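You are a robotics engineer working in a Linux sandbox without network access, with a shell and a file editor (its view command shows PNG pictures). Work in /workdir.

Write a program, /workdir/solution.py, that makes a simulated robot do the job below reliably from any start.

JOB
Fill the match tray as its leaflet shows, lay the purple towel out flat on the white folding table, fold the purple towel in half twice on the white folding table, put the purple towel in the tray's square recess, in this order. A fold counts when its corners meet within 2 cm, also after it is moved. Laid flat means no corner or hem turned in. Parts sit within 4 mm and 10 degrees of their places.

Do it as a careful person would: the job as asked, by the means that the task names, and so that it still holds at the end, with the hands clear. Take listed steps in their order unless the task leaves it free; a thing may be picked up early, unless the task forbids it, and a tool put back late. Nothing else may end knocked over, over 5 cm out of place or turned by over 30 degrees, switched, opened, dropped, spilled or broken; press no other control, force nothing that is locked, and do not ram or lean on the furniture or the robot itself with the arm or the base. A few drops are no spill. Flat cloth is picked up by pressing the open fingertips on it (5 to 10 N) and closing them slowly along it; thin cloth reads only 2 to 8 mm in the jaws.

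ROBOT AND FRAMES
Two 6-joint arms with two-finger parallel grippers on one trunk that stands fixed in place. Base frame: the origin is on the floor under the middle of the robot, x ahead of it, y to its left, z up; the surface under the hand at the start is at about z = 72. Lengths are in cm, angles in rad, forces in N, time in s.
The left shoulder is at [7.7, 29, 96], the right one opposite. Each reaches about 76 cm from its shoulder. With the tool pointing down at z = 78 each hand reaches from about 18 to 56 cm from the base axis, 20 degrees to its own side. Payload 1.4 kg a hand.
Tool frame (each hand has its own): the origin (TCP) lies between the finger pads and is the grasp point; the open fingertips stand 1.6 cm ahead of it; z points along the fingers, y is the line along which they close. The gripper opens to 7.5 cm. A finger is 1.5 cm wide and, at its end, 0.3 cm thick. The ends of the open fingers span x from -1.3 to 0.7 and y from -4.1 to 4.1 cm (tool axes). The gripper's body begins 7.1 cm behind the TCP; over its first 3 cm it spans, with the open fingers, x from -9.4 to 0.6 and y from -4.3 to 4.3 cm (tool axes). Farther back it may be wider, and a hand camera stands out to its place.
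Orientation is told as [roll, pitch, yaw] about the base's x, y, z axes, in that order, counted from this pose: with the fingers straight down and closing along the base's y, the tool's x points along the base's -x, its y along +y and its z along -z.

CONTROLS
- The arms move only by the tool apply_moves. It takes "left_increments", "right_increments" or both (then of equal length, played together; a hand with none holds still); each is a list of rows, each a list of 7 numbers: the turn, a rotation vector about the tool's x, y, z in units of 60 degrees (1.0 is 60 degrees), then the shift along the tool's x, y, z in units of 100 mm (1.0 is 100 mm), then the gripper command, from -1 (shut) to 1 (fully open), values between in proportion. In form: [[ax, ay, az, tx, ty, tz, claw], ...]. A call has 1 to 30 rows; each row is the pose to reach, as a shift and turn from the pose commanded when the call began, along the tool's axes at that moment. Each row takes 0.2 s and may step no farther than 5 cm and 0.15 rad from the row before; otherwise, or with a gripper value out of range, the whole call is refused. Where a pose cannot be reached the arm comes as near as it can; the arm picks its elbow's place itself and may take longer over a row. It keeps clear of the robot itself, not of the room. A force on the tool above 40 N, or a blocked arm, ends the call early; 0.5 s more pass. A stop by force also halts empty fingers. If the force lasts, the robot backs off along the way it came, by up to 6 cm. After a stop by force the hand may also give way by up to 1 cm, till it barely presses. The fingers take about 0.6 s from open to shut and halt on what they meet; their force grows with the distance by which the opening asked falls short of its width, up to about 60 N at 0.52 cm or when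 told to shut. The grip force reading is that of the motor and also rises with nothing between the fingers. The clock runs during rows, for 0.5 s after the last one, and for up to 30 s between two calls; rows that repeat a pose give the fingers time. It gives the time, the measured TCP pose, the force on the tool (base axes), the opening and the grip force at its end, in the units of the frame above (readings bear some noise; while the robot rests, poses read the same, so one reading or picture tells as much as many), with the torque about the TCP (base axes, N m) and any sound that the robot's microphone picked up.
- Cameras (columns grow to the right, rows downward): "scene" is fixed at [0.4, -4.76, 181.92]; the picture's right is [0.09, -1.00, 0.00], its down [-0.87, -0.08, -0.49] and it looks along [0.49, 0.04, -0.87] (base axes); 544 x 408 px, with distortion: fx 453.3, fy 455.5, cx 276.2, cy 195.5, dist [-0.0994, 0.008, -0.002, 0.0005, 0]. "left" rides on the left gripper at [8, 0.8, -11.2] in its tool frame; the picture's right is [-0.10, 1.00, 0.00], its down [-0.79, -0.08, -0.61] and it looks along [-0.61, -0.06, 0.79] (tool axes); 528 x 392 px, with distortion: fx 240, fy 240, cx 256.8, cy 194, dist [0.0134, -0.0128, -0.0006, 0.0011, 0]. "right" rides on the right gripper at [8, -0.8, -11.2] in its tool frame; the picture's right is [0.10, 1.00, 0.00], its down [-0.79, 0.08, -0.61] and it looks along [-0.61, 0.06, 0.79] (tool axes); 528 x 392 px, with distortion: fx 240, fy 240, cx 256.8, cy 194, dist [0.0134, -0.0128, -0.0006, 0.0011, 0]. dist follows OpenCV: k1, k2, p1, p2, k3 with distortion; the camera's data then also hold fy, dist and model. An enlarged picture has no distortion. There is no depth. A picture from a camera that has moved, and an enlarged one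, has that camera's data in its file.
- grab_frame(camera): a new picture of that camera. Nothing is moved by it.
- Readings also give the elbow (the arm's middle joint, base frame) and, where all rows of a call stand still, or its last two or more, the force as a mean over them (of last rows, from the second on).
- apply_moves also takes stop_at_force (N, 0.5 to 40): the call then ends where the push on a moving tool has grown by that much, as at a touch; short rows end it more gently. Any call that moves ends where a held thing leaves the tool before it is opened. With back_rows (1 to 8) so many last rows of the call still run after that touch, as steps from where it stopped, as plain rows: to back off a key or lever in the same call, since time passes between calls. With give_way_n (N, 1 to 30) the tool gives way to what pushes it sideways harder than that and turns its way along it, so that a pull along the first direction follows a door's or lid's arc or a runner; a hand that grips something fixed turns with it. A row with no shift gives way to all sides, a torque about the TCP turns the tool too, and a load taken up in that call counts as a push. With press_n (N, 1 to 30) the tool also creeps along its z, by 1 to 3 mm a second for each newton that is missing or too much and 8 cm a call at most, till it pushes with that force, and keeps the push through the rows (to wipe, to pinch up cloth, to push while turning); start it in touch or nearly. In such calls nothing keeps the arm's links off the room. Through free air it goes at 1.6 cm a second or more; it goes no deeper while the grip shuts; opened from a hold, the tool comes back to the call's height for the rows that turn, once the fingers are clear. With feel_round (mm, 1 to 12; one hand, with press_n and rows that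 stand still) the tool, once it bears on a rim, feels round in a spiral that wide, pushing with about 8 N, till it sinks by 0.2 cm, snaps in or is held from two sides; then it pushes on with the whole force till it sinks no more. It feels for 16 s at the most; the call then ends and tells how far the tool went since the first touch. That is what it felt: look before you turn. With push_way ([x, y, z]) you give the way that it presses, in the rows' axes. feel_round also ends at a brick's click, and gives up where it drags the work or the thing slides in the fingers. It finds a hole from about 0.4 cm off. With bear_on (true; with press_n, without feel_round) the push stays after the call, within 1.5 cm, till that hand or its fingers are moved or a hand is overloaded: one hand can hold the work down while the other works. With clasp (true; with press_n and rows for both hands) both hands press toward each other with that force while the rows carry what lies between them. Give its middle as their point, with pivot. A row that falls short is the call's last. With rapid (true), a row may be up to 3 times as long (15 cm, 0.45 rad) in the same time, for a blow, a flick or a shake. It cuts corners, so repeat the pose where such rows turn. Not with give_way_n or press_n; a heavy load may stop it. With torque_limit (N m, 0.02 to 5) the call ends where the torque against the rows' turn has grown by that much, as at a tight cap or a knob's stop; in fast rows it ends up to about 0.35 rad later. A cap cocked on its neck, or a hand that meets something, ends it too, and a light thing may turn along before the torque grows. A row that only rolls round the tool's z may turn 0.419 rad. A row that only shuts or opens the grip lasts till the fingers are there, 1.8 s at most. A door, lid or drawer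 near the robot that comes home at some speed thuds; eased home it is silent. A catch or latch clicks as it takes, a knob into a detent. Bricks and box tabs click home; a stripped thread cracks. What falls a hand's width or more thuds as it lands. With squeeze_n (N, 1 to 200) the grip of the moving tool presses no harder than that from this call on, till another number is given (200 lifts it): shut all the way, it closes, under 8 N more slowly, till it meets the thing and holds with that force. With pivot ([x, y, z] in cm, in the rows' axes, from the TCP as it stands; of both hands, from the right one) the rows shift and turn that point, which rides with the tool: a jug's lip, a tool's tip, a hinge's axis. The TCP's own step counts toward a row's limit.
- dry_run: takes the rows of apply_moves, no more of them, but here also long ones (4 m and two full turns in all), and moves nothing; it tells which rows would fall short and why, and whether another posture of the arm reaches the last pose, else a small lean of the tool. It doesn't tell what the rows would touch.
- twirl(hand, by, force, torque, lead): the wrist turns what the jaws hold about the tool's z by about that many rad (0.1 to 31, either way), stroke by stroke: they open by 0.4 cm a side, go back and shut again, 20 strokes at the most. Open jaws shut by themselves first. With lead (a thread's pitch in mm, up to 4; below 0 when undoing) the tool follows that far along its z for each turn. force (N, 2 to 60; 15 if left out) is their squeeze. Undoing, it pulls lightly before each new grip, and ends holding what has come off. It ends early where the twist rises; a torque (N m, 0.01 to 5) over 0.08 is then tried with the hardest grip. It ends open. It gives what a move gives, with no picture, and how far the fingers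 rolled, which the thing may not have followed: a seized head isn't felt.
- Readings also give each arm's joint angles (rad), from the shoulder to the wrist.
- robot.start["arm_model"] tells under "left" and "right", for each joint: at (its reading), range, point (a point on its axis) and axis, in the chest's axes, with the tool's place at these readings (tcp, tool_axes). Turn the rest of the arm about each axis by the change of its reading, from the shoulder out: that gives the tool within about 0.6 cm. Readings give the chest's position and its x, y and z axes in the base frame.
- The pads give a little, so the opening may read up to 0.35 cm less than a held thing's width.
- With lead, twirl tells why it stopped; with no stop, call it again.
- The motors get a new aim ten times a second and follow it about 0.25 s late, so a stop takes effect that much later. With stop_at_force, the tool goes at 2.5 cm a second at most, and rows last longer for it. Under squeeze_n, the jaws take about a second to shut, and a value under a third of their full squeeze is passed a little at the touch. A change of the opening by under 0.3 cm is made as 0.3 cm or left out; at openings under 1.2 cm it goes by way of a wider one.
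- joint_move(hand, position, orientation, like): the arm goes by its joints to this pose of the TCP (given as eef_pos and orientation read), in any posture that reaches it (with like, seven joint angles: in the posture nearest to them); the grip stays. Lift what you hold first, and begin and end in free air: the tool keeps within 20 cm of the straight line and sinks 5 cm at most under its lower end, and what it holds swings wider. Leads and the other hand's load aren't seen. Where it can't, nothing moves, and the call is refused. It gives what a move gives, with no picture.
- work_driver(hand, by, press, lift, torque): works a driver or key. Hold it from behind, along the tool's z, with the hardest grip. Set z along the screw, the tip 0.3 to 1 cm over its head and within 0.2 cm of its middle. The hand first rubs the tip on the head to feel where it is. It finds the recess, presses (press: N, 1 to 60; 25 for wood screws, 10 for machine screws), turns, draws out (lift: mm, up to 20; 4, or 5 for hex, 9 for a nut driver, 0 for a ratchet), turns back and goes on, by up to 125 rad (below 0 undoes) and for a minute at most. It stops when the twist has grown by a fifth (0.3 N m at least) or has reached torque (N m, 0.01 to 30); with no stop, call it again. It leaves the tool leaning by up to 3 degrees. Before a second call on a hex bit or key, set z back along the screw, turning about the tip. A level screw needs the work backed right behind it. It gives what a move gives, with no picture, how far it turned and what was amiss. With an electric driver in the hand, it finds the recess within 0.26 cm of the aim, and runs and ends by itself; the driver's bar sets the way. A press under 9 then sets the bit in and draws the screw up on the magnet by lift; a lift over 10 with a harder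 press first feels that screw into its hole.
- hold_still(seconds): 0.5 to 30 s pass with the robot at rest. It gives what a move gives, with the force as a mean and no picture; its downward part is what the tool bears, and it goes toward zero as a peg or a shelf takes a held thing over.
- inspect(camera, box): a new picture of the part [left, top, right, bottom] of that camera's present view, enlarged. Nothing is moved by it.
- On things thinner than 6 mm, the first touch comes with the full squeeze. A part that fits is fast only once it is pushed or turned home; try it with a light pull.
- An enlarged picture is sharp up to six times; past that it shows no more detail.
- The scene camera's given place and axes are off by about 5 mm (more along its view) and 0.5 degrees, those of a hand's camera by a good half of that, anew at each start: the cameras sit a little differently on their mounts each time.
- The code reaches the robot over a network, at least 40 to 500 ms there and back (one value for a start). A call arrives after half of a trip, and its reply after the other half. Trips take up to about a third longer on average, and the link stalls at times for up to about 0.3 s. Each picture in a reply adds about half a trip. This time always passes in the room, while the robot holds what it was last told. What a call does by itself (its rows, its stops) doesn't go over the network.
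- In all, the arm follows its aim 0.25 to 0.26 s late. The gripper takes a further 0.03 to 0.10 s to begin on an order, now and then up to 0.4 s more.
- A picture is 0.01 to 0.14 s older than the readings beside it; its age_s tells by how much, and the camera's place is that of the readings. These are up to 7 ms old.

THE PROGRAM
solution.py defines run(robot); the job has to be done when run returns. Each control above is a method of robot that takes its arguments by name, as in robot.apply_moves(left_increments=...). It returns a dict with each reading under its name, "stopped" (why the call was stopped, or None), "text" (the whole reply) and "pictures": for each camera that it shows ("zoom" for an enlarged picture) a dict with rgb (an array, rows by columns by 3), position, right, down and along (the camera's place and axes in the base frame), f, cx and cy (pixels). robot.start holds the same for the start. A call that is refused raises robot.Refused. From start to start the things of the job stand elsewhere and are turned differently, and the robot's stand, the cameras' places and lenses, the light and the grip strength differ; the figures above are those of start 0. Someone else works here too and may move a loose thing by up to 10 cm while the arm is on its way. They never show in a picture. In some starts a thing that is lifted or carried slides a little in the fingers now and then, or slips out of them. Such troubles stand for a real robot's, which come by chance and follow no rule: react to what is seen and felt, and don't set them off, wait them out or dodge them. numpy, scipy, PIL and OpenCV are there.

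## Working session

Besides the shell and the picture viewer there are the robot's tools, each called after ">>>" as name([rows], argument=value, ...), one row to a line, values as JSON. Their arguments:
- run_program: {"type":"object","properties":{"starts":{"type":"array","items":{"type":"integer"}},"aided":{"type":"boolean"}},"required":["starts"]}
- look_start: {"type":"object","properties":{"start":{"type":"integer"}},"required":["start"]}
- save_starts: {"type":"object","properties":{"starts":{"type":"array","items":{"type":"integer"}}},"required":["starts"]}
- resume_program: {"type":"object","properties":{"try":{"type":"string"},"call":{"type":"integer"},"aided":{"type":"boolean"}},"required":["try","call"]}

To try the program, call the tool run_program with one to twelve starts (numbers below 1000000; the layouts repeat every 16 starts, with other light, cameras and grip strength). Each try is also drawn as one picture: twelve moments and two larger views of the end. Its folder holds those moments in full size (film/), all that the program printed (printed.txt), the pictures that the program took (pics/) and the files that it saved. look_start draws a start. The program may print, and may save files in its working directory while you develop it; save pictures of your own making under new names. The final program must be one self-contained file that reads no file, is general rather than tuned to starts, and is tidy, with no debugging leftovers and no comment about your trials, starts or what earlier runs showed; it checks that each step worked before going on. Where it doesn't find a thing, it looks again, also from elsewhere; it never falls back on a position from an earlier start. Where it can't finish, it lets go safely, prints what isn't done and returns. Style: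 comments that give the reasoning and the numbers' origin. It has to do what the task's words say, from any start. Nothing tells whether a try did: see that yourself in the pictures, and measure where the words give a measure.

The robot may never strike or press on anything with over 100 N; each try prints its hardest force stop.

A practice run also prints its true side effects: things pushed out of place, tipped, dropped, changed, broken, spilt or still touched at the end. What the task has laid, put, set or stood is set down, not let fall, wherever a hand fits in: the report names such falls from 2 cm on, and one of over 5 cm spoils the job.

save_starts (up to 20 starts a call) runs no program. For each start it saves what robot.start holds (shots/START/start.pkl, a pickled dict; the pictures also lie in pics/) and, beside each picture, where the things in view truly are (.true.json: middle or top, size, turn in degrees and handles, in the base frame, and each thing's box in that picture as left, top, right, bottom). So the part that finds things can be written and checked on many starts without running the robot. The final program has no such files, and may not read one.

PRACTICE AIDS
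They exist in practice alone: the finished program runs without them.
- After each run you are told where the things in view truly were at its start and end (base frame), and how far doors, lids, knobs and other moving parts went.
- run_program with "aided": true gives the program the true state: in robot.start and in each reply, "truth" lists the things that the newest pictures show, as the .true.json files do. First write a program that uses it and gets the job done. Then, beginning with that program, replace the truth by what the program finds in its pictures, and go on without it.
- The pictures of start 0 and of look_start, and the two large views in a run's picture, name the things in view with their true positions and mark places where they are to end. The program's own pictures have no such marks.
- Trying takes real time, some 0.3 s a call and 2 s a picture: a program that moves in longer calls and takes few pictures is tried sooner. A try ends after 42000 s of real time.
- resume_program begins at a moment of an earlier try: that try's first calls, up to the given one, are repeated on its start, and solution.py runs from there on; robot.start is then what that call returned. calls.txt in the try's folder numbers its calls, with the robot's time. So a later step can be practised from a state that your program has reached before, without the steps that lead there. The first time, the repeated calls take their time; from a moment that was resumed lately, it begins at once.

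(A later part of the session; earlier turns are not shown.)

>>> run_program(starts=[4,5,12,20,21,28,0,3,7,9,11,14], aided=true)

```text
start 4: the program ran to its end; ended at 384 s after 180 calls; force stops 0; side effects: none; picture: runs/010_start4/film.png
truly, at the start (base frame, cm): red match ball middle [26.0, -6.0, 75.8], turned -90.0 degrees; yellow match ball middle [34.0, -6.0, 75.8], turned -90.0 degrees; white match ball middle [44.7, -11.8, 75.1], turned -9.0 degrees; blue match chalk middle [25.7, 9.4, 73.3], turned -170.0 degrees; green match chalk middle [26.9, 4.0, 73.3], turned 47.0 degrees; sand shot timer middle [36.0, 4.0, 74.5], turned 8.0 degrees; capped tip pick middle [25.6, -13.5, 74.1], turned -20.0 degrees; round tip shaper middle [34.4, -12.9, 73.5], turned -36.0 degrees; purple towel middle [58.7, -4.6, 73.8], its own corners [[51.8, -5.5, 72.4], [57.3, -12.7, 72.4], [62.6, -12.3, 72.3], [63.9, 9.1, 72.7]], 41% lying open; white folding table top [54.0, 30.0, 72.0], turned -90.0 degrees; tray's square recess top [33.0, -29.9, 72.4], turned -90.0 degrees; black ball rest middle [34.0, -6.0, 72.6], turned -90.0 degrees; wooden match tray middle [39.5, -29.9, 72.9], turned -90.0 degrees
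truly, at the end (base frame, cm): red match ball middle [26.0, -6.0, 75.8], turned -90.0 degrees; yellow match ball middle [34.0, -6.0, 75.8], turned -90.0 degrees; white match ball middle [44.7, -11.8, 75.1], turned -9.0 degrees; blue match chalk middle [25.7, 9.4, 73.3], turned -170.0 degrees; green match chalk middle [26.9, 4.0, 73.3], turned 47.0 degrees; sand shot timer middle [36.0, 4.0, 74.5], turned 8.0 degrees; capped tip pick middle [25.6, -13.5, 74.1], turned -20.0 degrees; round tip shaper middle [34.4, -12.9, 73.5], turned -36.0 degrees; purple towel middle [29.7, 17.7, 73.3], its own corners [[25.6, 11.2, 75.4], [25.3, 13.7, 72.2], [22.5, 13.8, 72.4], [22.8, 10.3, 75.8]], 31% lying open; white folding table top [54.0, 30.0, 72.0], turned -90.0 degrees; tray's square recess top [33.0, -29.9, 72.4], turned -90.0 degrees; green t-shirt middle [36.9, 62.0, 75.5], its own corners (two of the hem, then the upper outer ends) [[28.8, 62.5, 72.2], [36.4, 64.3, 72.1], [38.5, 52.2, 72.1], [30.8, 69.3, 72.3]], the middle of its top edge [46.1, 56.7, 72.2], 17% lying open; wooden match tray middle [39.5, -29.9, 72.9], turned -90.0 degrees
error

start 5: the program ran to its end; ended at 83 s after 44 calls; force stops 0; side effects: none; picture: runs/010_start5/film.png
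truly, at the start (base frame, cm): red match ball middle [21.0, -11.0, 75.8], turned -90.0 degrees; yellow match ball middle [28.7, -18.0, 75.1], turned 3.0 degrees; white match ball middle [43.7, -10.0, 75.1], turned -14.0 degrees; blue match chalk middle [18.2, 7.3, 73.3], turned -127.0 degrees; green match chalk middle [24.4, -0.5, 73.3], turned 61.0 degrees; sand shot timer middle [35.4, -17.7, 74.5], turned -98.0 degrees; capped tip pick middle [30.8, 1.4, 74.1], turned 61.0 degrees; round tip shaper middle [42.4, -18.8, 73.5], turned -80.0 degrees; purple towel middle [53.7, -7.1, 73.9], its own corners [[48.2, -7.6, 72.4], [53.3, -16.6, 72.5], [58.4, -14.7, 72.3], [57.6, 4.3, 72.8]], 36% lying open; white folding table top [49.0, 25.0, 72.0], turned -90.0 degrees; tray's square recess top [28.0, -34.9, 72.4], turned -90.0 degrees; black ball rest middle [29.0, -11.0, 72.6], turned -90.0 degrees; wooden match tray middle [34.5, -34.9, 72.9], turned -90.0 degrees
truly, at the end (base frame, cm): red match ball middle [21.0, -11.0, 75.8], turned -90.0 degrees; yellow match ball middle [28.7, -18.0, 75.1], turned 3.0 degrees; white match ball middle [43.7, -10.0, 75.1], turned -14.0 degrees; green match chalk middle [24.4, -0.5, 73.3], turned 61.0 degrees; sand shot timer middle [35.4, -17.7, 74.5], turned -98.0 degrees; capped tip pick middle [30.8, 1.4, 74.1], turned 61.0 degrees; round tip shaper middle [42.4, -18.8, 73.5], turned -80.0 degrees; purple towel middle [53.7, -7.1, 73.9], its own corners [[48.2, -7.6, 72.4], [53.3, -16.6, 72.5], [58.4, -14.7, 72.3], [57.6, 4.3, 72.8]], 36% lying open; white folding table top [49.0, 25.0, 72.0], turned -90.0 degrees; tray's square recess top [28.0, -34.9, 72.4], turned -90.0 degrees; wooden match tray middle [34.5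, -34.9, 72.9], turned -90.0 degrees; green t-shirt middle [31.9, 57.0, 75.5], its own corners (two of the hem, then the upper outer ends) [[23.8, 57.5, 72.2], [31.4, 59.3, 72.1], [33.5, 47.2, 72.1], [25.8, 64.3, 72.3]], the middle of its top edge [41.1, 51.7, 72.2], 17% lying open; black ball rest middle [29.0, -11.0, 72.6], turned -90.0 degrees
solution.py:1727: RuntimeWarning: Mean of empty slice.
  C=o[i];near=pts[np.linalg.norm(pts-C[:2],axis=1)<3];d=unit(at(near.mean(0)-C[:2],0))
  ret = um.true_divide(
error

start 12: the program ran to its end; ended at 332 s after 173 calls; force stops 0; side effects: none; picture: runs/010_start12/film.png
truly, at the start (base frame, cm): red match ball middle [19.7, -15.6, 75.8], turned -89.0 degrees; yellow match ball middle [36.2, -4.8, 75.1], turned -25.0 degrees; white match ball middle [44.0, -18.5, 75.1], turned -142.0 degrees; blue match chalk middle [45.8, -25.3, 73.3], turned 113.0 degrees; green match chalk middle [26.3, -23.4, 73.3], turned -165.0 degrees; sand shot timer middle [31.3, -22.9, 74.5], turned 16.0 degrees; capped tip pick middle [24.4, 0.0, 74.1], turned -43.0 degrees; round tip shaper middle [54.4, -26.1, 73.5], turned -79.0 degrees; purple towel middle [53.2, -11.8, 74.0], its own corners [[47.9, -12.4, 72.4], [52.5, -21.3, 72.5], [57.7, -19.5, 72.3], [57.6, -0.7, 72.8]], 36% lying open; white folding table top [49.0, 20.0, 72.0], turned -90.0 degrees; tray's square recess top [28.0, -39.9, 72.4], turned -90.0 degrees; wooden match tray middle [34.5, -39.9, 72.9], turned -90.0 degrees; black ball rest middle [27.7, -15.5, 72.6], turned -89.0 degrees; match tray leaflet middle [74.1, -30.6, 85.3], turned -89.0 degrees
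truly, at the end (base frame, cm): red match ball middle [19.7, -15.6, 75.8], turned -89.0 degrees; yellow match ball middle [36.2, -4.8, 75.1], turned -25.0 degrees; white match ball middle [44.0, -18.5, 75.1], turned -142.0 degrees; blue match chalk middle [45.8, -25.3, 73.3], turned 113.0 degrees; green match chalk middle [26.3, -23.4, 73.3], turned -165.0 degrees; sand shot timer middle [31.3, -22.9, 74.5], turned 16.0 degrees; capped tip pick middle [24.4, 0.0, 74.1], turned -43.0 degrees; round tip shaper middle [54.4, -26.1, 73.5], turned -79.0 degrees; purple towel middle [27.8, -39.2, 73.9], its own corners [[21.4, -44.4, 73.8], [23.6, -40.4, 72.7], [21.3, -41.9, 72.7], [20.6, -46.9, 72.7]], 30% lying open; white folding table top [49.0, 20.0, 72.0], turned -90.0 degrees; tray's square recess top [28.0, -39.9, 72.4], turned -90.0 degrees; green t-shirt middle [31.9, 52.0, 75.5], its own corners (two of the hem, then the upper outer ends) [[23.8, 52.5, 72.2], [31.4, 54.3, 72.1], [33.5, 42.2, 72.1], [25.8, 59.3, 72.3]], the middle of its top edge [41.1, 46.7, 72.2], 17% lying open; wooden match tray middle [34.5, -39.9, 72.9], turned -90.0 degrees; folded green t-shirt middle [32.3, 81.5, 75.1], turned -89.0 degrees; folded green t-shirt middle [33.2, 80.8, 73.0], turned -91.0 degrees

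start 20: the program ran to its end; ended at 365 s after 205 calls; force stops 0; side effects: none; picture: runs/010_start20/film.png
truly, at the start (base frame, cm): red match ball middle [26.0, -6.0, 75.8], turned -90.0 degrees; yellow match ball middle [34.0, -6.0, 75.8], turned -90.0 degrees; white match ball middle [44.7, -11.8, 75.1], turned -9.0 degrees; blue match chalk middle [25.7, 9.4, 73.3], turned -170.0 degrees; green match chalk middle [26.9, 4.0, 73.3], turned 47.0 degrees; sand shot timer middle [36.0, 4.0, 74.5], turned 8.0 degrees; capped tip pick middle [25.6, -13.5, 74.1], turned -20.0 degrees; round tip shaper middle [34.4, -12.9, 73.5], turned -36.0 degrees; purple towel middle [58.7, -4.6, 73.8], its own corners [[51.8, -5.5, 72.4], [57.3, -12.7, 72.4], [62.6, -12.3, 72.3], [63.9, 9.1, 72.7]], 41% lying open; white folding table top [54.0, 30.0, 72.0], turned -90.0 degrees; tray's square recess top [33.0, -29.9, 72.4], turned -90.0 degrees; black ball rest middle [34.0, -6.0, 72.6], turned -90.0 degrees; wooden match tray middle [39.5, -29.9, 72.9], turned -90.0 degrees
truly, at the end (base frame, cm): red match ball middle [26.0, -6.0, 75.8], turned -90.0 degrees; yellow match ball middle [34.0, -6.0, 75.8], turned -90.0 degrees; white match ball middle [44.7, -11.8, 75.1], turned -9.0 degrees; blue match chalk middle [25.7, 9.4, 73.3], turned -170.0 degrees; green match chalk middle [26.9, 4.0, 73.3], turned 47.0 degrees; sand shot timer middle [36.0, 4.0, 74.5], turned 8.0 degrees; capped tip pick middle [25.6, -13.5, 74.1], turned -20.0 degrees; round tip shaper middle [34.4, -12.9, 73.5], turned -36.0 degrees; purple towel middle [32.5, 18.5, 73.6], its own corners [[26.7, 11.8, 74.9], [28.2, 14.5, 72.3], [30.3, 13.5, 72.9], [29.5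, 9.9, 72.3]], 26% lying open; white folding table top [54.0, 30.0, 72.0], turned -90.0 degrees; tray's square recess top [33.0, -29.9, 72.4], turned -90.0 degrees; green t-shirt middle [36.9, 62.0, 75.5], its own corners (two of the hem, then the upper outer ends) [[28.8, 62.5, 72.2], [36.4, 64.3, 72.1], [38.5, 52.2, 72.1], [30.8, 69.3, 72.3]], the middle of its top edge [46.1, 56.7, 72.2], 17% lying open; wooden match tray middle [39.5, -29.9, 72.9], turned -90.0 degrees

start 21: the program ran to its end; ended at 308 s after 147 calls; force stops 0; side effects: none; picture: runs/010_start21/film.png
truly, at the start (base frame, cm): red match ball middle [21.0, -11.0, 75.8], turned -90.0 degrees; yellow match ball middle [28.7, -18.0, 75.1], turned 3.0 degrees; white match ball middle [43.7, -10.0, 75.1], turned -14.0 degrees; blue match chalk middle [18.2, 7.3, 73.3], turned -127.0 degrees; green match chalk middle [24.4, -0.5, 73.3], turned 61.0 degrees; sand shot timer middle [35.4, -17.7, 74.5], turned -98.0 degrees; capped tip pick middle [30.8, 1.4, 74.1], turned 61.0 degrees; round tip shaper middle [42.4, -18.8, 73.5], turned -80.0 degrees; purple towel middle [53.7, -7.1, 73.9], its own corners [[48.2, -7.6, 72.4], [53.3, -16.6, 72.5], [58.4, -14.7, 72.3], [57.6, 4.3, 72.8]], 36% lying open; white folding table top [49.0, 25.0, 72.0], turned -90.0 degrees; tray's square recess top [28.0, -34.9, 72.4], turned -90.0 degrees; black ball rest middle [29.0, -11.0, 72.6], turned -90.0 degrees; wooden match tray middle [34.5, -34.9, 72.9], turned -90.0 degrees
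truly, at the end (base frame, cm): red match ball middle [21.0, -11.0, 75.8], turned -90.0 degrees; yellow match ball middle [28.7, -18.0, 75.1], turned 3.0 degrees; white match ball middle [43.7, -10.0, 75.1], turned -14.0 degrees; blue match chalk middle [18.2, 7.3, 73.3], turned -127.0 degrees; green match chalk middle [24.4, -0.5, 73.3], turned 61.0 degrees; sand shot timer middle [35.4, -17.7, 74.5], turned -98.0 degrees; capped tip pick middle [30.8, 1.4, 74.1], turned 61.0 degrees; round tip shaper middle [42.4, -18.8, 73.5], turned -80.0 degrees; purple towel middle [41.6, 21.6, 73.2], its own corners [[36.7, 18.6, 72.3], [26.5, 21.7, 72.3], [49.0, 10.2, 73.2], [45.7, 24.3, 73.5]], 48% lying open; white folding table top [49.0, 25.0, 72.0], turned -90.0 degrees; tray's square recess top [28.0, -34.9, 72.4], turned -90.0 degrees; green t-shirt middle [31.9, 57.0, 75.5], its own corners (two of the hem, then the upper outer ends) [[23.8, 57.5, 72.2], [31.4, 59.3, 72.1], [33.5, 47.2, 72.1], [25.8, 64.3, 72.3]], the middle of its top edge [41.1, 51.7, 72.2], 17% lying open; wooden match tray middle [34.5, -34.9, 72.9], turned -90.0 degrees; folded green t-shirt middle [32.3, 86.5, 75.1], turned -89.0 degrees; folded green t-shirt middle [33.2, 85.8, 73.0], turned -91.0 degrees

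start 28: the program ran to its end; ended at 291 s after 154 calls; force stops 0; side effects: none; picture: runs/010_start28/film.png
truly, at the start (base frame, cm): red match ball middle [19.7, -15.6, 75.8], turned -89.0 degrees; yellow match ball middle [36.2, -4.8, 75.1], turned -25.0 degrees; white match ball middle [44.0, -18.5, 75.1], turned -142.0 degrees; blue match chalk middle [45.8, -25.3, 73.3], turned 113.0 degrees; green match chalk middle [26.3, -23.4, 73.3], turned -165.0 degrees; sand shot timer middle [31.3, -22.9, 74.5], turned 16.0 degrees; capped tip pick middle [24.4, 0.0, 74.1], turned -43.0 degrees; round tip shaper middle [54.4, -26.1, 73.5], turned -79.0 degrees; purple towel middle [53.2, -11.8, 74.0], its own corners [[47.9, -12.4, 72.4], [52.5, -21.3, 72.5], [57.7, -19.5, 72.3], [57.6, -0.7, 72.8]], 36% lying open; white folding table top [49.0, 20.0, 72.0], turned -90.0 degrees; tray's square recess top [28.0, -39.9, 72.4], turned -90.0 degrees; black ball rest middle [27.7, -15.5, 72.6], turned -89.0 degrees; wooden match tray middle [34.5, -39.9, 72.9], turned -90.0 degrees
truly, at the end (base frame, cm): red match ball middle [19.7, -15.6, 75.8], turned -89.0 degrees; yellow match ball middle [36.2, -4.8, 75.1], turned -25.0 degrees; white match ball middle [44.0, -18.5, 75.1], turned -142.0 degrees; blue match chalk middle [45.8, -25.3, 73.3], turned 113.0 degrees; green match chalk middle [26.3, -23.4, 73.3], turned -165.0 degrees; sand shot timer middle [31.3, -22.9, 74.5], turned 16.0 degrees; capped tip pick middle [24.4, 0.0, 74.1], turned -43.0 degrees; round tip shaper middle [54.4, -26.1, 73.5], turned -79.0 degrees; purple towel middle [42.8, 20.2, 73.3], its own corners [[31.7, 24.5, 73.0], [31.0, 20.4, 72.3], [46.7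, 5.2, 72.9], [47.5, 23.6, 74.7]], 44% lying open; white folding table top [49.0, 20.0, 72.0], turned -90.0 degrees; tray's square recess top [28.0, -39.9, 72.4], turned -90.0 degrees; green t-shirt middle [31.9, 52.0, 75.5], its own corners (two of the hem, then the upper outer ends) [[23.8, 52.5, 72.2], [31.4, 54.3, 72.1], [33.5, 42.2, 72.1], [25.8, 59.3, 72.3]], the middle of its top edge [41.1, 46.7, 72.2], 17% lying open; wooden match tray middle [34.5, -39.9, 72.9], turned -90.0 degrees; folded green t-shirt middle [32.3, 81.5, 75.1], turned -89.0 degrees; folded green t-shirt middle [33.2, 80.8, 73.0], turned -91.0 degrees

start 0: the program ran to its end; ended at 1513 s after 672 calls; force stops 0; side effects: none; picture: runs/010_start0/film.png
truly, at the start (base frame, cm): red match ball middle [26.0, -6.0, 75.8], turned -90.0 degrees; yellow match ball middle [34.0, -6.0, 75.8], turned -90.0 degrees; white match ball middle [45.7, -13.1, 75.1], turned 39.0 degrees; blue match chalk middle [39.4, 4.0, 73.3], turned 36.0 degrees; green match chalk middle [32.9, 8.9, 73.3], turned 24.0 degrees; sand shot timer middle [45.0, 11.8, 74.5], turned -7.0 degrees; capped tip pick middle [35.3, -14.7, 74.1], turned 19.0 degrees; round tip shaper middle [51.2, 8.2, 73.5], turned -161.0 degrees; purple towel middle [57.7, -1.8, 74.1], its own corners [[52.9, -2.4, 72.4], [56.5, -10.9, 72.5], [62.8, -9.4, 72.3], [62.6, 9.3, 72.8]], 36% lying open; white folding table top [54.0, 30.0, 72.0], turned -90.0 degrees; tray's square recess top [33.0, -29.9, 72.4], turned -90.0 degrees; wooden match tray middle [39.5, -29.9, 72.9], turned -90.0 degrees; black ball rest middle [34.0, -6.0, 72.6], turned -90.0 degrees; match tray leaflet middle [78.1, -19.8, 85.3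], turned -91.0 degrees
truly, at the end (base frame, cm): red match ball middle [46.3, -29.9, 75.9], turned -124.0 degrees; yellow match ball middle [46.3, -36.9, 75.9], turned 163.0 degrees; white match ball middle [46.3, -22.9, 75.9], turned 38.0 degrees; blue match chalk middle [53.3, -21.5, 73.7], turned 0.0 degrees; green match chalk middle [53.4, -25.9, 73.7], turned 90.0 degrees; sand shot timer middle [53.4, -30.1, 74.9], turned -140.0 degrees; capped tip pick middle [53.4, -33.9, 74.5], turned 78.0 degrees; round tip shaper middle [53.4, -38.1, 74.4], turned -157.0 degrees; purple towel middle [57.7, -1.8, 74.1], its own corners [[52.9, -2.4, 72.4], [56.5, -10.9, 72.5], [62.8, -9.4, 72.3], [62.6, 9.3, 72.8]], 36% lying open; white folding table top [54.0, 30.0, 72.0], turned -90.0 degrees; tray's square recess top [33.0, -29.9, 72.4], turned -90.0 degrees; green t-shirt middle [36.9, 62.0, 75.5], its own corners (two of the hem, then the upper outer ends) [[28.8, 62.5, 72.2], [36.4, 64.3, 72.1], [38.5, 52.2, 72.1], [30.8, 69.3, 72.3]], the middle of its top edge [46.1, 56.7, 72.2], 17% lying open; wooden match tray middle [39.5, -29.9, 72.9], turned -90.0 degrees
error

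start 3: the program ran to its end; ended at 1553 s after 754 calls; force stops 0; side effects: none; picture: runs/010_start3/film.png
truly, at the start (base frame, cm): red match ball middle [21.0, 4.0, 75.8], turned -90.0 degrees; yellow match ball middle [29.0, 4.0, 75.8], turned -90.0 degrees; white match ball middle [26.0, 20.7, 75.1], turned 10.0 degrees; blue match chalk middle [17.5, -4.0, 73.3], turned -117.0 degrees; green match chalk middle [56.3, -2.7, 73.3], turned -47.0 degrees; sand shot timer middle [56.0, 22.7, 74.5], turned -58.0 degrees; capped tip pick middle [22.6, -2.6, 74.1], turned 118.0 degrees; round tip shaper middle [36.6, 11.9, 73.5], turned 70.0 degrees; purple towel middle [54.8, 10.0, 73.9], its own corners [[48.2, 9.1, 72.3], [53.5, 2.0, 72.4], [57.9, 1.8, 72.6], [60.2, 23.8, 72.8]], 39% lying open; white folding table top [49.0, 40.0, 72.0], turned -90.0 degrees; tray's square recess top [28.0, -19.9, 72.4], turned -90.0 degrees; black ball rest middle [29.0, 4.0, 72.6], turned -90.0 degrees; wooden match tray middle [34.5, -19.9, 72.9], turned -90.0 degrees; match tray leaflet middle [74.0, -10.8, 85.3], turned -92.0 degrees
truly, at the end (base frame, cm): red match ball middle [41.3, -19.9, 75.9], turned -34.0 degrees; yellow match ball middle [41.3, -26.9, 75.9], turned -89.0 degrees; white match ball middle [41.3, -12.9, 75.9], turned -35.0 degrees; blue match chalk middle [48.4, -11.4, 73.7], turned 179.0 degrees; green match chalk middle [48.3, -15.8, 73.7], turned -89.0 degrees; sand shot timer middle [48.4, -20.1, 74.9], turned -150.0 degrees; capped tip pick middle [48.4, -24.0, 74.5], turned 118.0 degrees; round tip shaper middle [48.4, -28.2, 73.9], turned -35.0 degrees; purple towel middle [54.8, 10.0, 73.9], its own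 corners [[48.2, 9.1, 72.3], [53.5, 2.0, 72.3], [57.9, 1.8, 72.6], [60.2, 23.8, 72.8]], 39% lying open; white folding table top [49.0, 40.0, 72.0], turned -90.0 degrees; tray's square recess top [28.0, -19.9, 72.4], turned -90.0 degrees; green t-shirt middle [31.9, 72.0, 75.5], its own corners (two of the hem, then the upper outer ends) [[23.8, 72.5, 72.2], [31.4, 74.3, 72.1], [33.5, 62.2, 72.1], [25.8, 79.3, 72.3]], the middle of its top edge [41.1, 66.7, 72.2], 17% lying open
error

start 7: the program ran to its end; ended at 138 s after 68 calls; force stops 0; side effects: none; picture: runs/010_start7/film.png
truly, at the start (base frame, cm): red match ball middle [19.5, -10.2, 75.8], turned -101.0 degrees; yellow match ball middle [27.3, -11.8, 75.8], turned -101.0 degrees; white match ball middle [19.6, 4.1, 75.1], turned 173.0 degrees; blue match chalk middle [41.7, 7.5, 73.3], turned -148.0 degrees; green match chalk middle [33.3, 8.0, 73.3], turned -46.0 degrees; sand shot timer middle [34.0, -0.4, 74.5], turned -110.0 degrees; capped tip pick middle [32.7, -19.8, 74.1], turned -4.0 degrees; round tip shaper middle [43.6, -13.3, 73.5], turned 27.0 degrees; purple towel middle [54.4, -3.6, 73.7], its own corners [[48.4, -4.5, 72.3], [53.3, -12.3, 72.4], [59.7, -11.2, 72.4], [58.3, 10.3, 72.8]], 43% lying open; white folding table top [49.0, 25.0, 72.0], turned -90.0 degrees; tray's square recess top [28.0, -34.9, 72.4], turned -90.0 degrees; black ball rest middle [27.3, -11.8, 72.6], turned -101.0 degrees; wooden match tray middle [34.5, -34.9, 72.9], turned -90.0 degrees; match tray leaflet middle [75.0, -20.9, 85.3], turned -89.0 degrees
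truly, at the end (base frame, cm): red match ball middle [19.5, -10.2, 75.8], turned -101.0 degrees; yellow match ball middle [27.3, -11.8, 75.8], turned -101.0 degrees; white match ball middle [41.3, -27.9, 75.9], turned 172.0 degrees; blue match chalk middle [41.7, 7.5, 73.3], turned -148.0 degrees; green match chalk middle [33.3, 8.0, 73.3], turned -46.0 degrees; sand shot timer middle [34.0, -0.4, 74.5], turned -110.0 degrees; capped tip pick middle [32.7, -19.8, 74.1], turned -4.0 degrees; round tip shaper middle [43.6, -13.3, 73.5], turned 27.0 degrees; purple towel middle [54.4, -3.6, 73.7], its own corners [[48.4, -4.5, 72.3], [53.3, -12.3, 72.4], [59.7, -11.2, 72.4], [58.3, 10.3, 72.8]], 43% lying open; white folding table top [49.0, 25.0, 72.0], turned -90.0 degrees; tray's square recess top [28.0, -34.9, 72.4], turned -90.0 degrees; green t-shirt middle [31.9, 57.0, 75.5], its own corners (two of the hem, then the upper outer ends) [[23.8, 57.5, 72.2], [31.4, 59.3, 72.1], [33.5, 47.2, 72.1], [25.8, 64.3, 72.3]], the middle of its top edge [41.1, 51.7, 72.2], 17% lying open; wooden match tray middle [34.5, -34.9, 72.9], turned -90.0 degrees
error

start 9: the program ran to its end; ended at 1127 s after 533 calls; force stops 0; side effects: none; picture: runs/010_start9/film.png
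truly, at the start (base frame, cm): red match ball middle [24.0, -3.4, 75.8], turned -90.0 degrees; yellow match ball middle [32.0, -3.4, 75.8], turned -90.0 degrees; white match ball middle [40.0, -3.3, 75.8], turned -90.0 degrees; blue match chalk middle [26.5, -10.1, 73.3], turned -87.0 degrees; green match chalk middle [36.9, -14.8, 73.3], turned 81.0 degrees; sand shot timer middle [49.4, 9.6, 74.5], turned 91.0 degrees; capped tip pick middle [33.2, 3.6, 74.1], turned -157.0 degrees; round tip shaper middle [59.8, -11.4, 73.5], turned -91.0 degrees; purple towel middle [57.7, -1.8, 74.1], its own corners [[52.9, -2.4, 72.4], [56.5, -10.9, 72.5], [62.8, -9.4, 72.3], [62.6, 9.3, 72.8]], 36% lying open; white folding table top [54.0, 30.0, 72.0], turned -90.0 degrees; tray's square recess top [33.0, -29.9, 72.4], turned -90.0 degrees; black ball rest middle [32.0, -3.4, 72.6], turned -90.0 degrees; wooden match tray middle [39.5, -29.9, 72.9], turned -90.0 degrees
truly, at the end (base frame, cm): red match ball middle [46.3, -29.9, 75.9], turned -103.0 degrees; yellow match ball middle [46.3, -36.9, 75.9], turned 165.0 degrees; white match ball middle [46.3, -22.9, 75.9], turned -120.0 degrees; blue match chalk middle [53.2, -21.5, 73.7], turned 180.0 degrees; green match chalk middle [53.4, -25.8, 73.7], turned 180.0 degrees; sand shot timer middle [53.4, -29.2, 75.0], turned 150.0 degrees; capped tip pick middle [33.2, 3.6, 74.1], turned -157.0 degrees; round tip shaper middle [59.8, -11.4, 73.5], turned -91.0 degrees; purple towel middle [57.7, -1.8, 74.1], its own corners [[52.9, -2.4, 72.4], [56.5, -10.9, 72.5], [62.8, -9.4, 72.3], [62.6, 9.3, 72.8]], 36% lying open; white folding table top [54.0, 30.0, 72.0], turned -90.0 degrees; tray's square recess top [33.0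, -29.9, 72.4], turned -90.0 degrees; green t-shirt middle [36.9, 62.0, 75.5], its own corners (two of the hem, then the upper outer ends) [[28.8, 62.5, 72.2], [36.4, 64.3, 72.1], [38.5, 52.2, 72.1], [30.8, 69.3, 72.3]], the middle of its top edge [46.1, 56.7, 72.2], 17% lying open; wooden match tray middle [39.5, -29.9, 72.9], turned -90.0 degrees
error

start 11: the program ran to its end; ended at 125 s after 66 calls; force stops 0; side effects: none; picture: runs/010_start11/film.png
truly, at the start (base frame, cm): red match ball middle [20.1, 3.1, 75.8], turned -91.0 degrees; yellow match ball middle [28.1, 3.0, 75.8], turned -91.0 degrees; white match ball middle [36.1, 2.8, 75.8], turned -91.0 degrees; blue match chalk middle [41.7, 13.4, 73.3], turned -37.0 degrees; green match chalk middle [21.9, -3.7, 73.3], turned -94.0 degrees; sand shot timer middle [31.4, -3.3, 74.5], turned -92.0 degrees; capped tip pick middle [50.8, -6.1, 74.1], turned -13.0 degrees; round tip shaper middle [43.6, 0.2, 73.5], turned -72.0 degrees; purple towel middle [54.0, 11.7, 73.9], its own corners [[48.3, 11.2, 72.4], [53.5, 3.4, 72.4], [59.7, 4.6, 72.3], [58.1, 24.6, 72.8]], 41% lying open; white folding table top [49.0, 40.0, 72.0], turned -90.0 degrees; tray's square recess top [28.0, -19.9, 72.4], turned -90.0 degrees; black ball rest middle [28.1, 3.0, 72.6], turned -91.0 degrees; wooden match tray middle [34.5, -19.9, 72.9], turned -90.0 degrees
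truly, at the end (base frame, cm): red match ball middle [20.1, 3.1, 75.8], turned -91.0 degrees; yellow match ball middle [28.1, 3.0, 75.8], turned -91.0 degrees; white match ball middle [41.3, -12.9, 75.9], turned -105.0 degrees; blue match chalk middle [41.7, 13.4, 73.3], turned -37.0 degrees; green match chalk middle [21.9, -3.7, 73.3], turned -94.0 degrees; sand shot timer middle [31.4, -3.3, 74.5], turned -92.0 degrees; capped tip pick middle [50.8, -6.1, 74.1], turned -13.0 degrees; round tip shaper middle [43.6, 0.2, 73.5], turned -72.0 degrees; purple towel middle [54.0, 11.7, 73.9], its own corners [[48.3, 11.2, 72.4], [53.5, 3.4, 72.4], [59.7, 4.6, 72.3], [58.1, 24.6, 72.8]], 41% lying open; white folding table top [49.0, 40.0, 72.0], turned -90.0 degrees; tray's square recess top [28.0, -19.9, 72.4], turned -90.0 degrees; green t-shirt middle [31.9, 72.0, 75.5], its own corners (two of the hem, then the upper outer ends) [[23.8, 72.5, 72.2], [31.4, 74.3, 72.1], [33.5, 62.2, 72.1], [25.8, 79.3, 72.3]], the middle of its top edge [41.1, 66.7, 72.2], 17% lying open
error

start 14: the program ran to its end; ended at 985 s after 523 calls; force stops 0; side effects: none; picture: runs/010_start14/film.png
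truly, at the start (base frame, cm): red match ball middle [25.8, -6.2, 75.8], turned -91.0 degrees; yellow match ball middle [31.8, 10.3, 75.1], turned 172.0 degrees; white match ball middle [41.8, -6.6, 75.8], turned -91.0 degrees; blue match chalk middle [36.6, 1.8, 73.3], turned 53.0 degrees; green match chalk middle [28.7, -13.5, 73.3], turned -35.0 degrees; sand shot timer middle [51.8, -15.1, 74.5], turned 147.0 degrees; capped tip pick middle [41.8, 6.4, 74.1], turned -138.0 degrees; round tip shaper middle [22.9, -15.4, 73.5], turned -80.0 degrees; purple towel middle [59.9, -3.4, 73.9], its own corners [[53.7, -4.0, 72.3], [58.5, -11.6, 72.3], [62.0, -11.4, 72.9], [65.7, 10.0, 72.8]], 39% lying open; white folding table top [54.0, 30.0, 72.0], turned -90.0 degrees; tray's square recess top [33.0, -29.9, 72.4], turned -90.0 degrees; black ball rest middle [33.8, -6.4, 72.6], turned -91.0 degrees; wooden match tray middle [39.5, -29.9, 72.9], turned -90.0 degrees
truly, at the end (base frame, cm): red match ball middle [46.3, -29.9, 75.9], turned -95.0 degrees; yellow match ball middle [46.3, -36.9, 75.9], turned 50.0 degrees; white match ball middle [46.3, -22.9, 75.9], turned -110.0 degrees; blue match chalk middle [53.4, -21.5, 73.7], turned 0.0 degrees; green match chalk middle [53.4, -25.9, 73.7], turned -1.0 degrees; sand shot timer middle [53.4, -30.2, 74.9], turned 84.0 degrees; capped tip pick middle [53.4, -34.1, 74.5], turned -97.0 degrees; round tip shaper middle [22.9, -15.4, 73.5], turned -80.0 degrees; purple towel middle [59.9, -3.4, 73.9], its own corners [[53.7, -4.0, 72.3], [58.5, -11.6, 72.3], [62.0, -11.4, 72.9], [65.7, 10.0, 72.8]], 39% lying open; white folding table top [54.0, 30.0, 72.0], turned -90.0 degrees; tray's square recess top [33.0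, -29.9, 72.4], turned -90.0 degrees; green t-shirt middle [36.9, 62.0, 75.5], its own corners (two of the hem, then the upper outer ends) [[28.8, 62.5, 72.2], [36.4, 64.3, 72.1], [38.5, 52.2, 72.1], [30.8, 69.3, 72.3]], the middle of its top edge [46.1, 56.7, 72.2], 17% lying open; wooden match tray middle [39.5, -29.9, 72.9], turned -90.0 degrees
error
```

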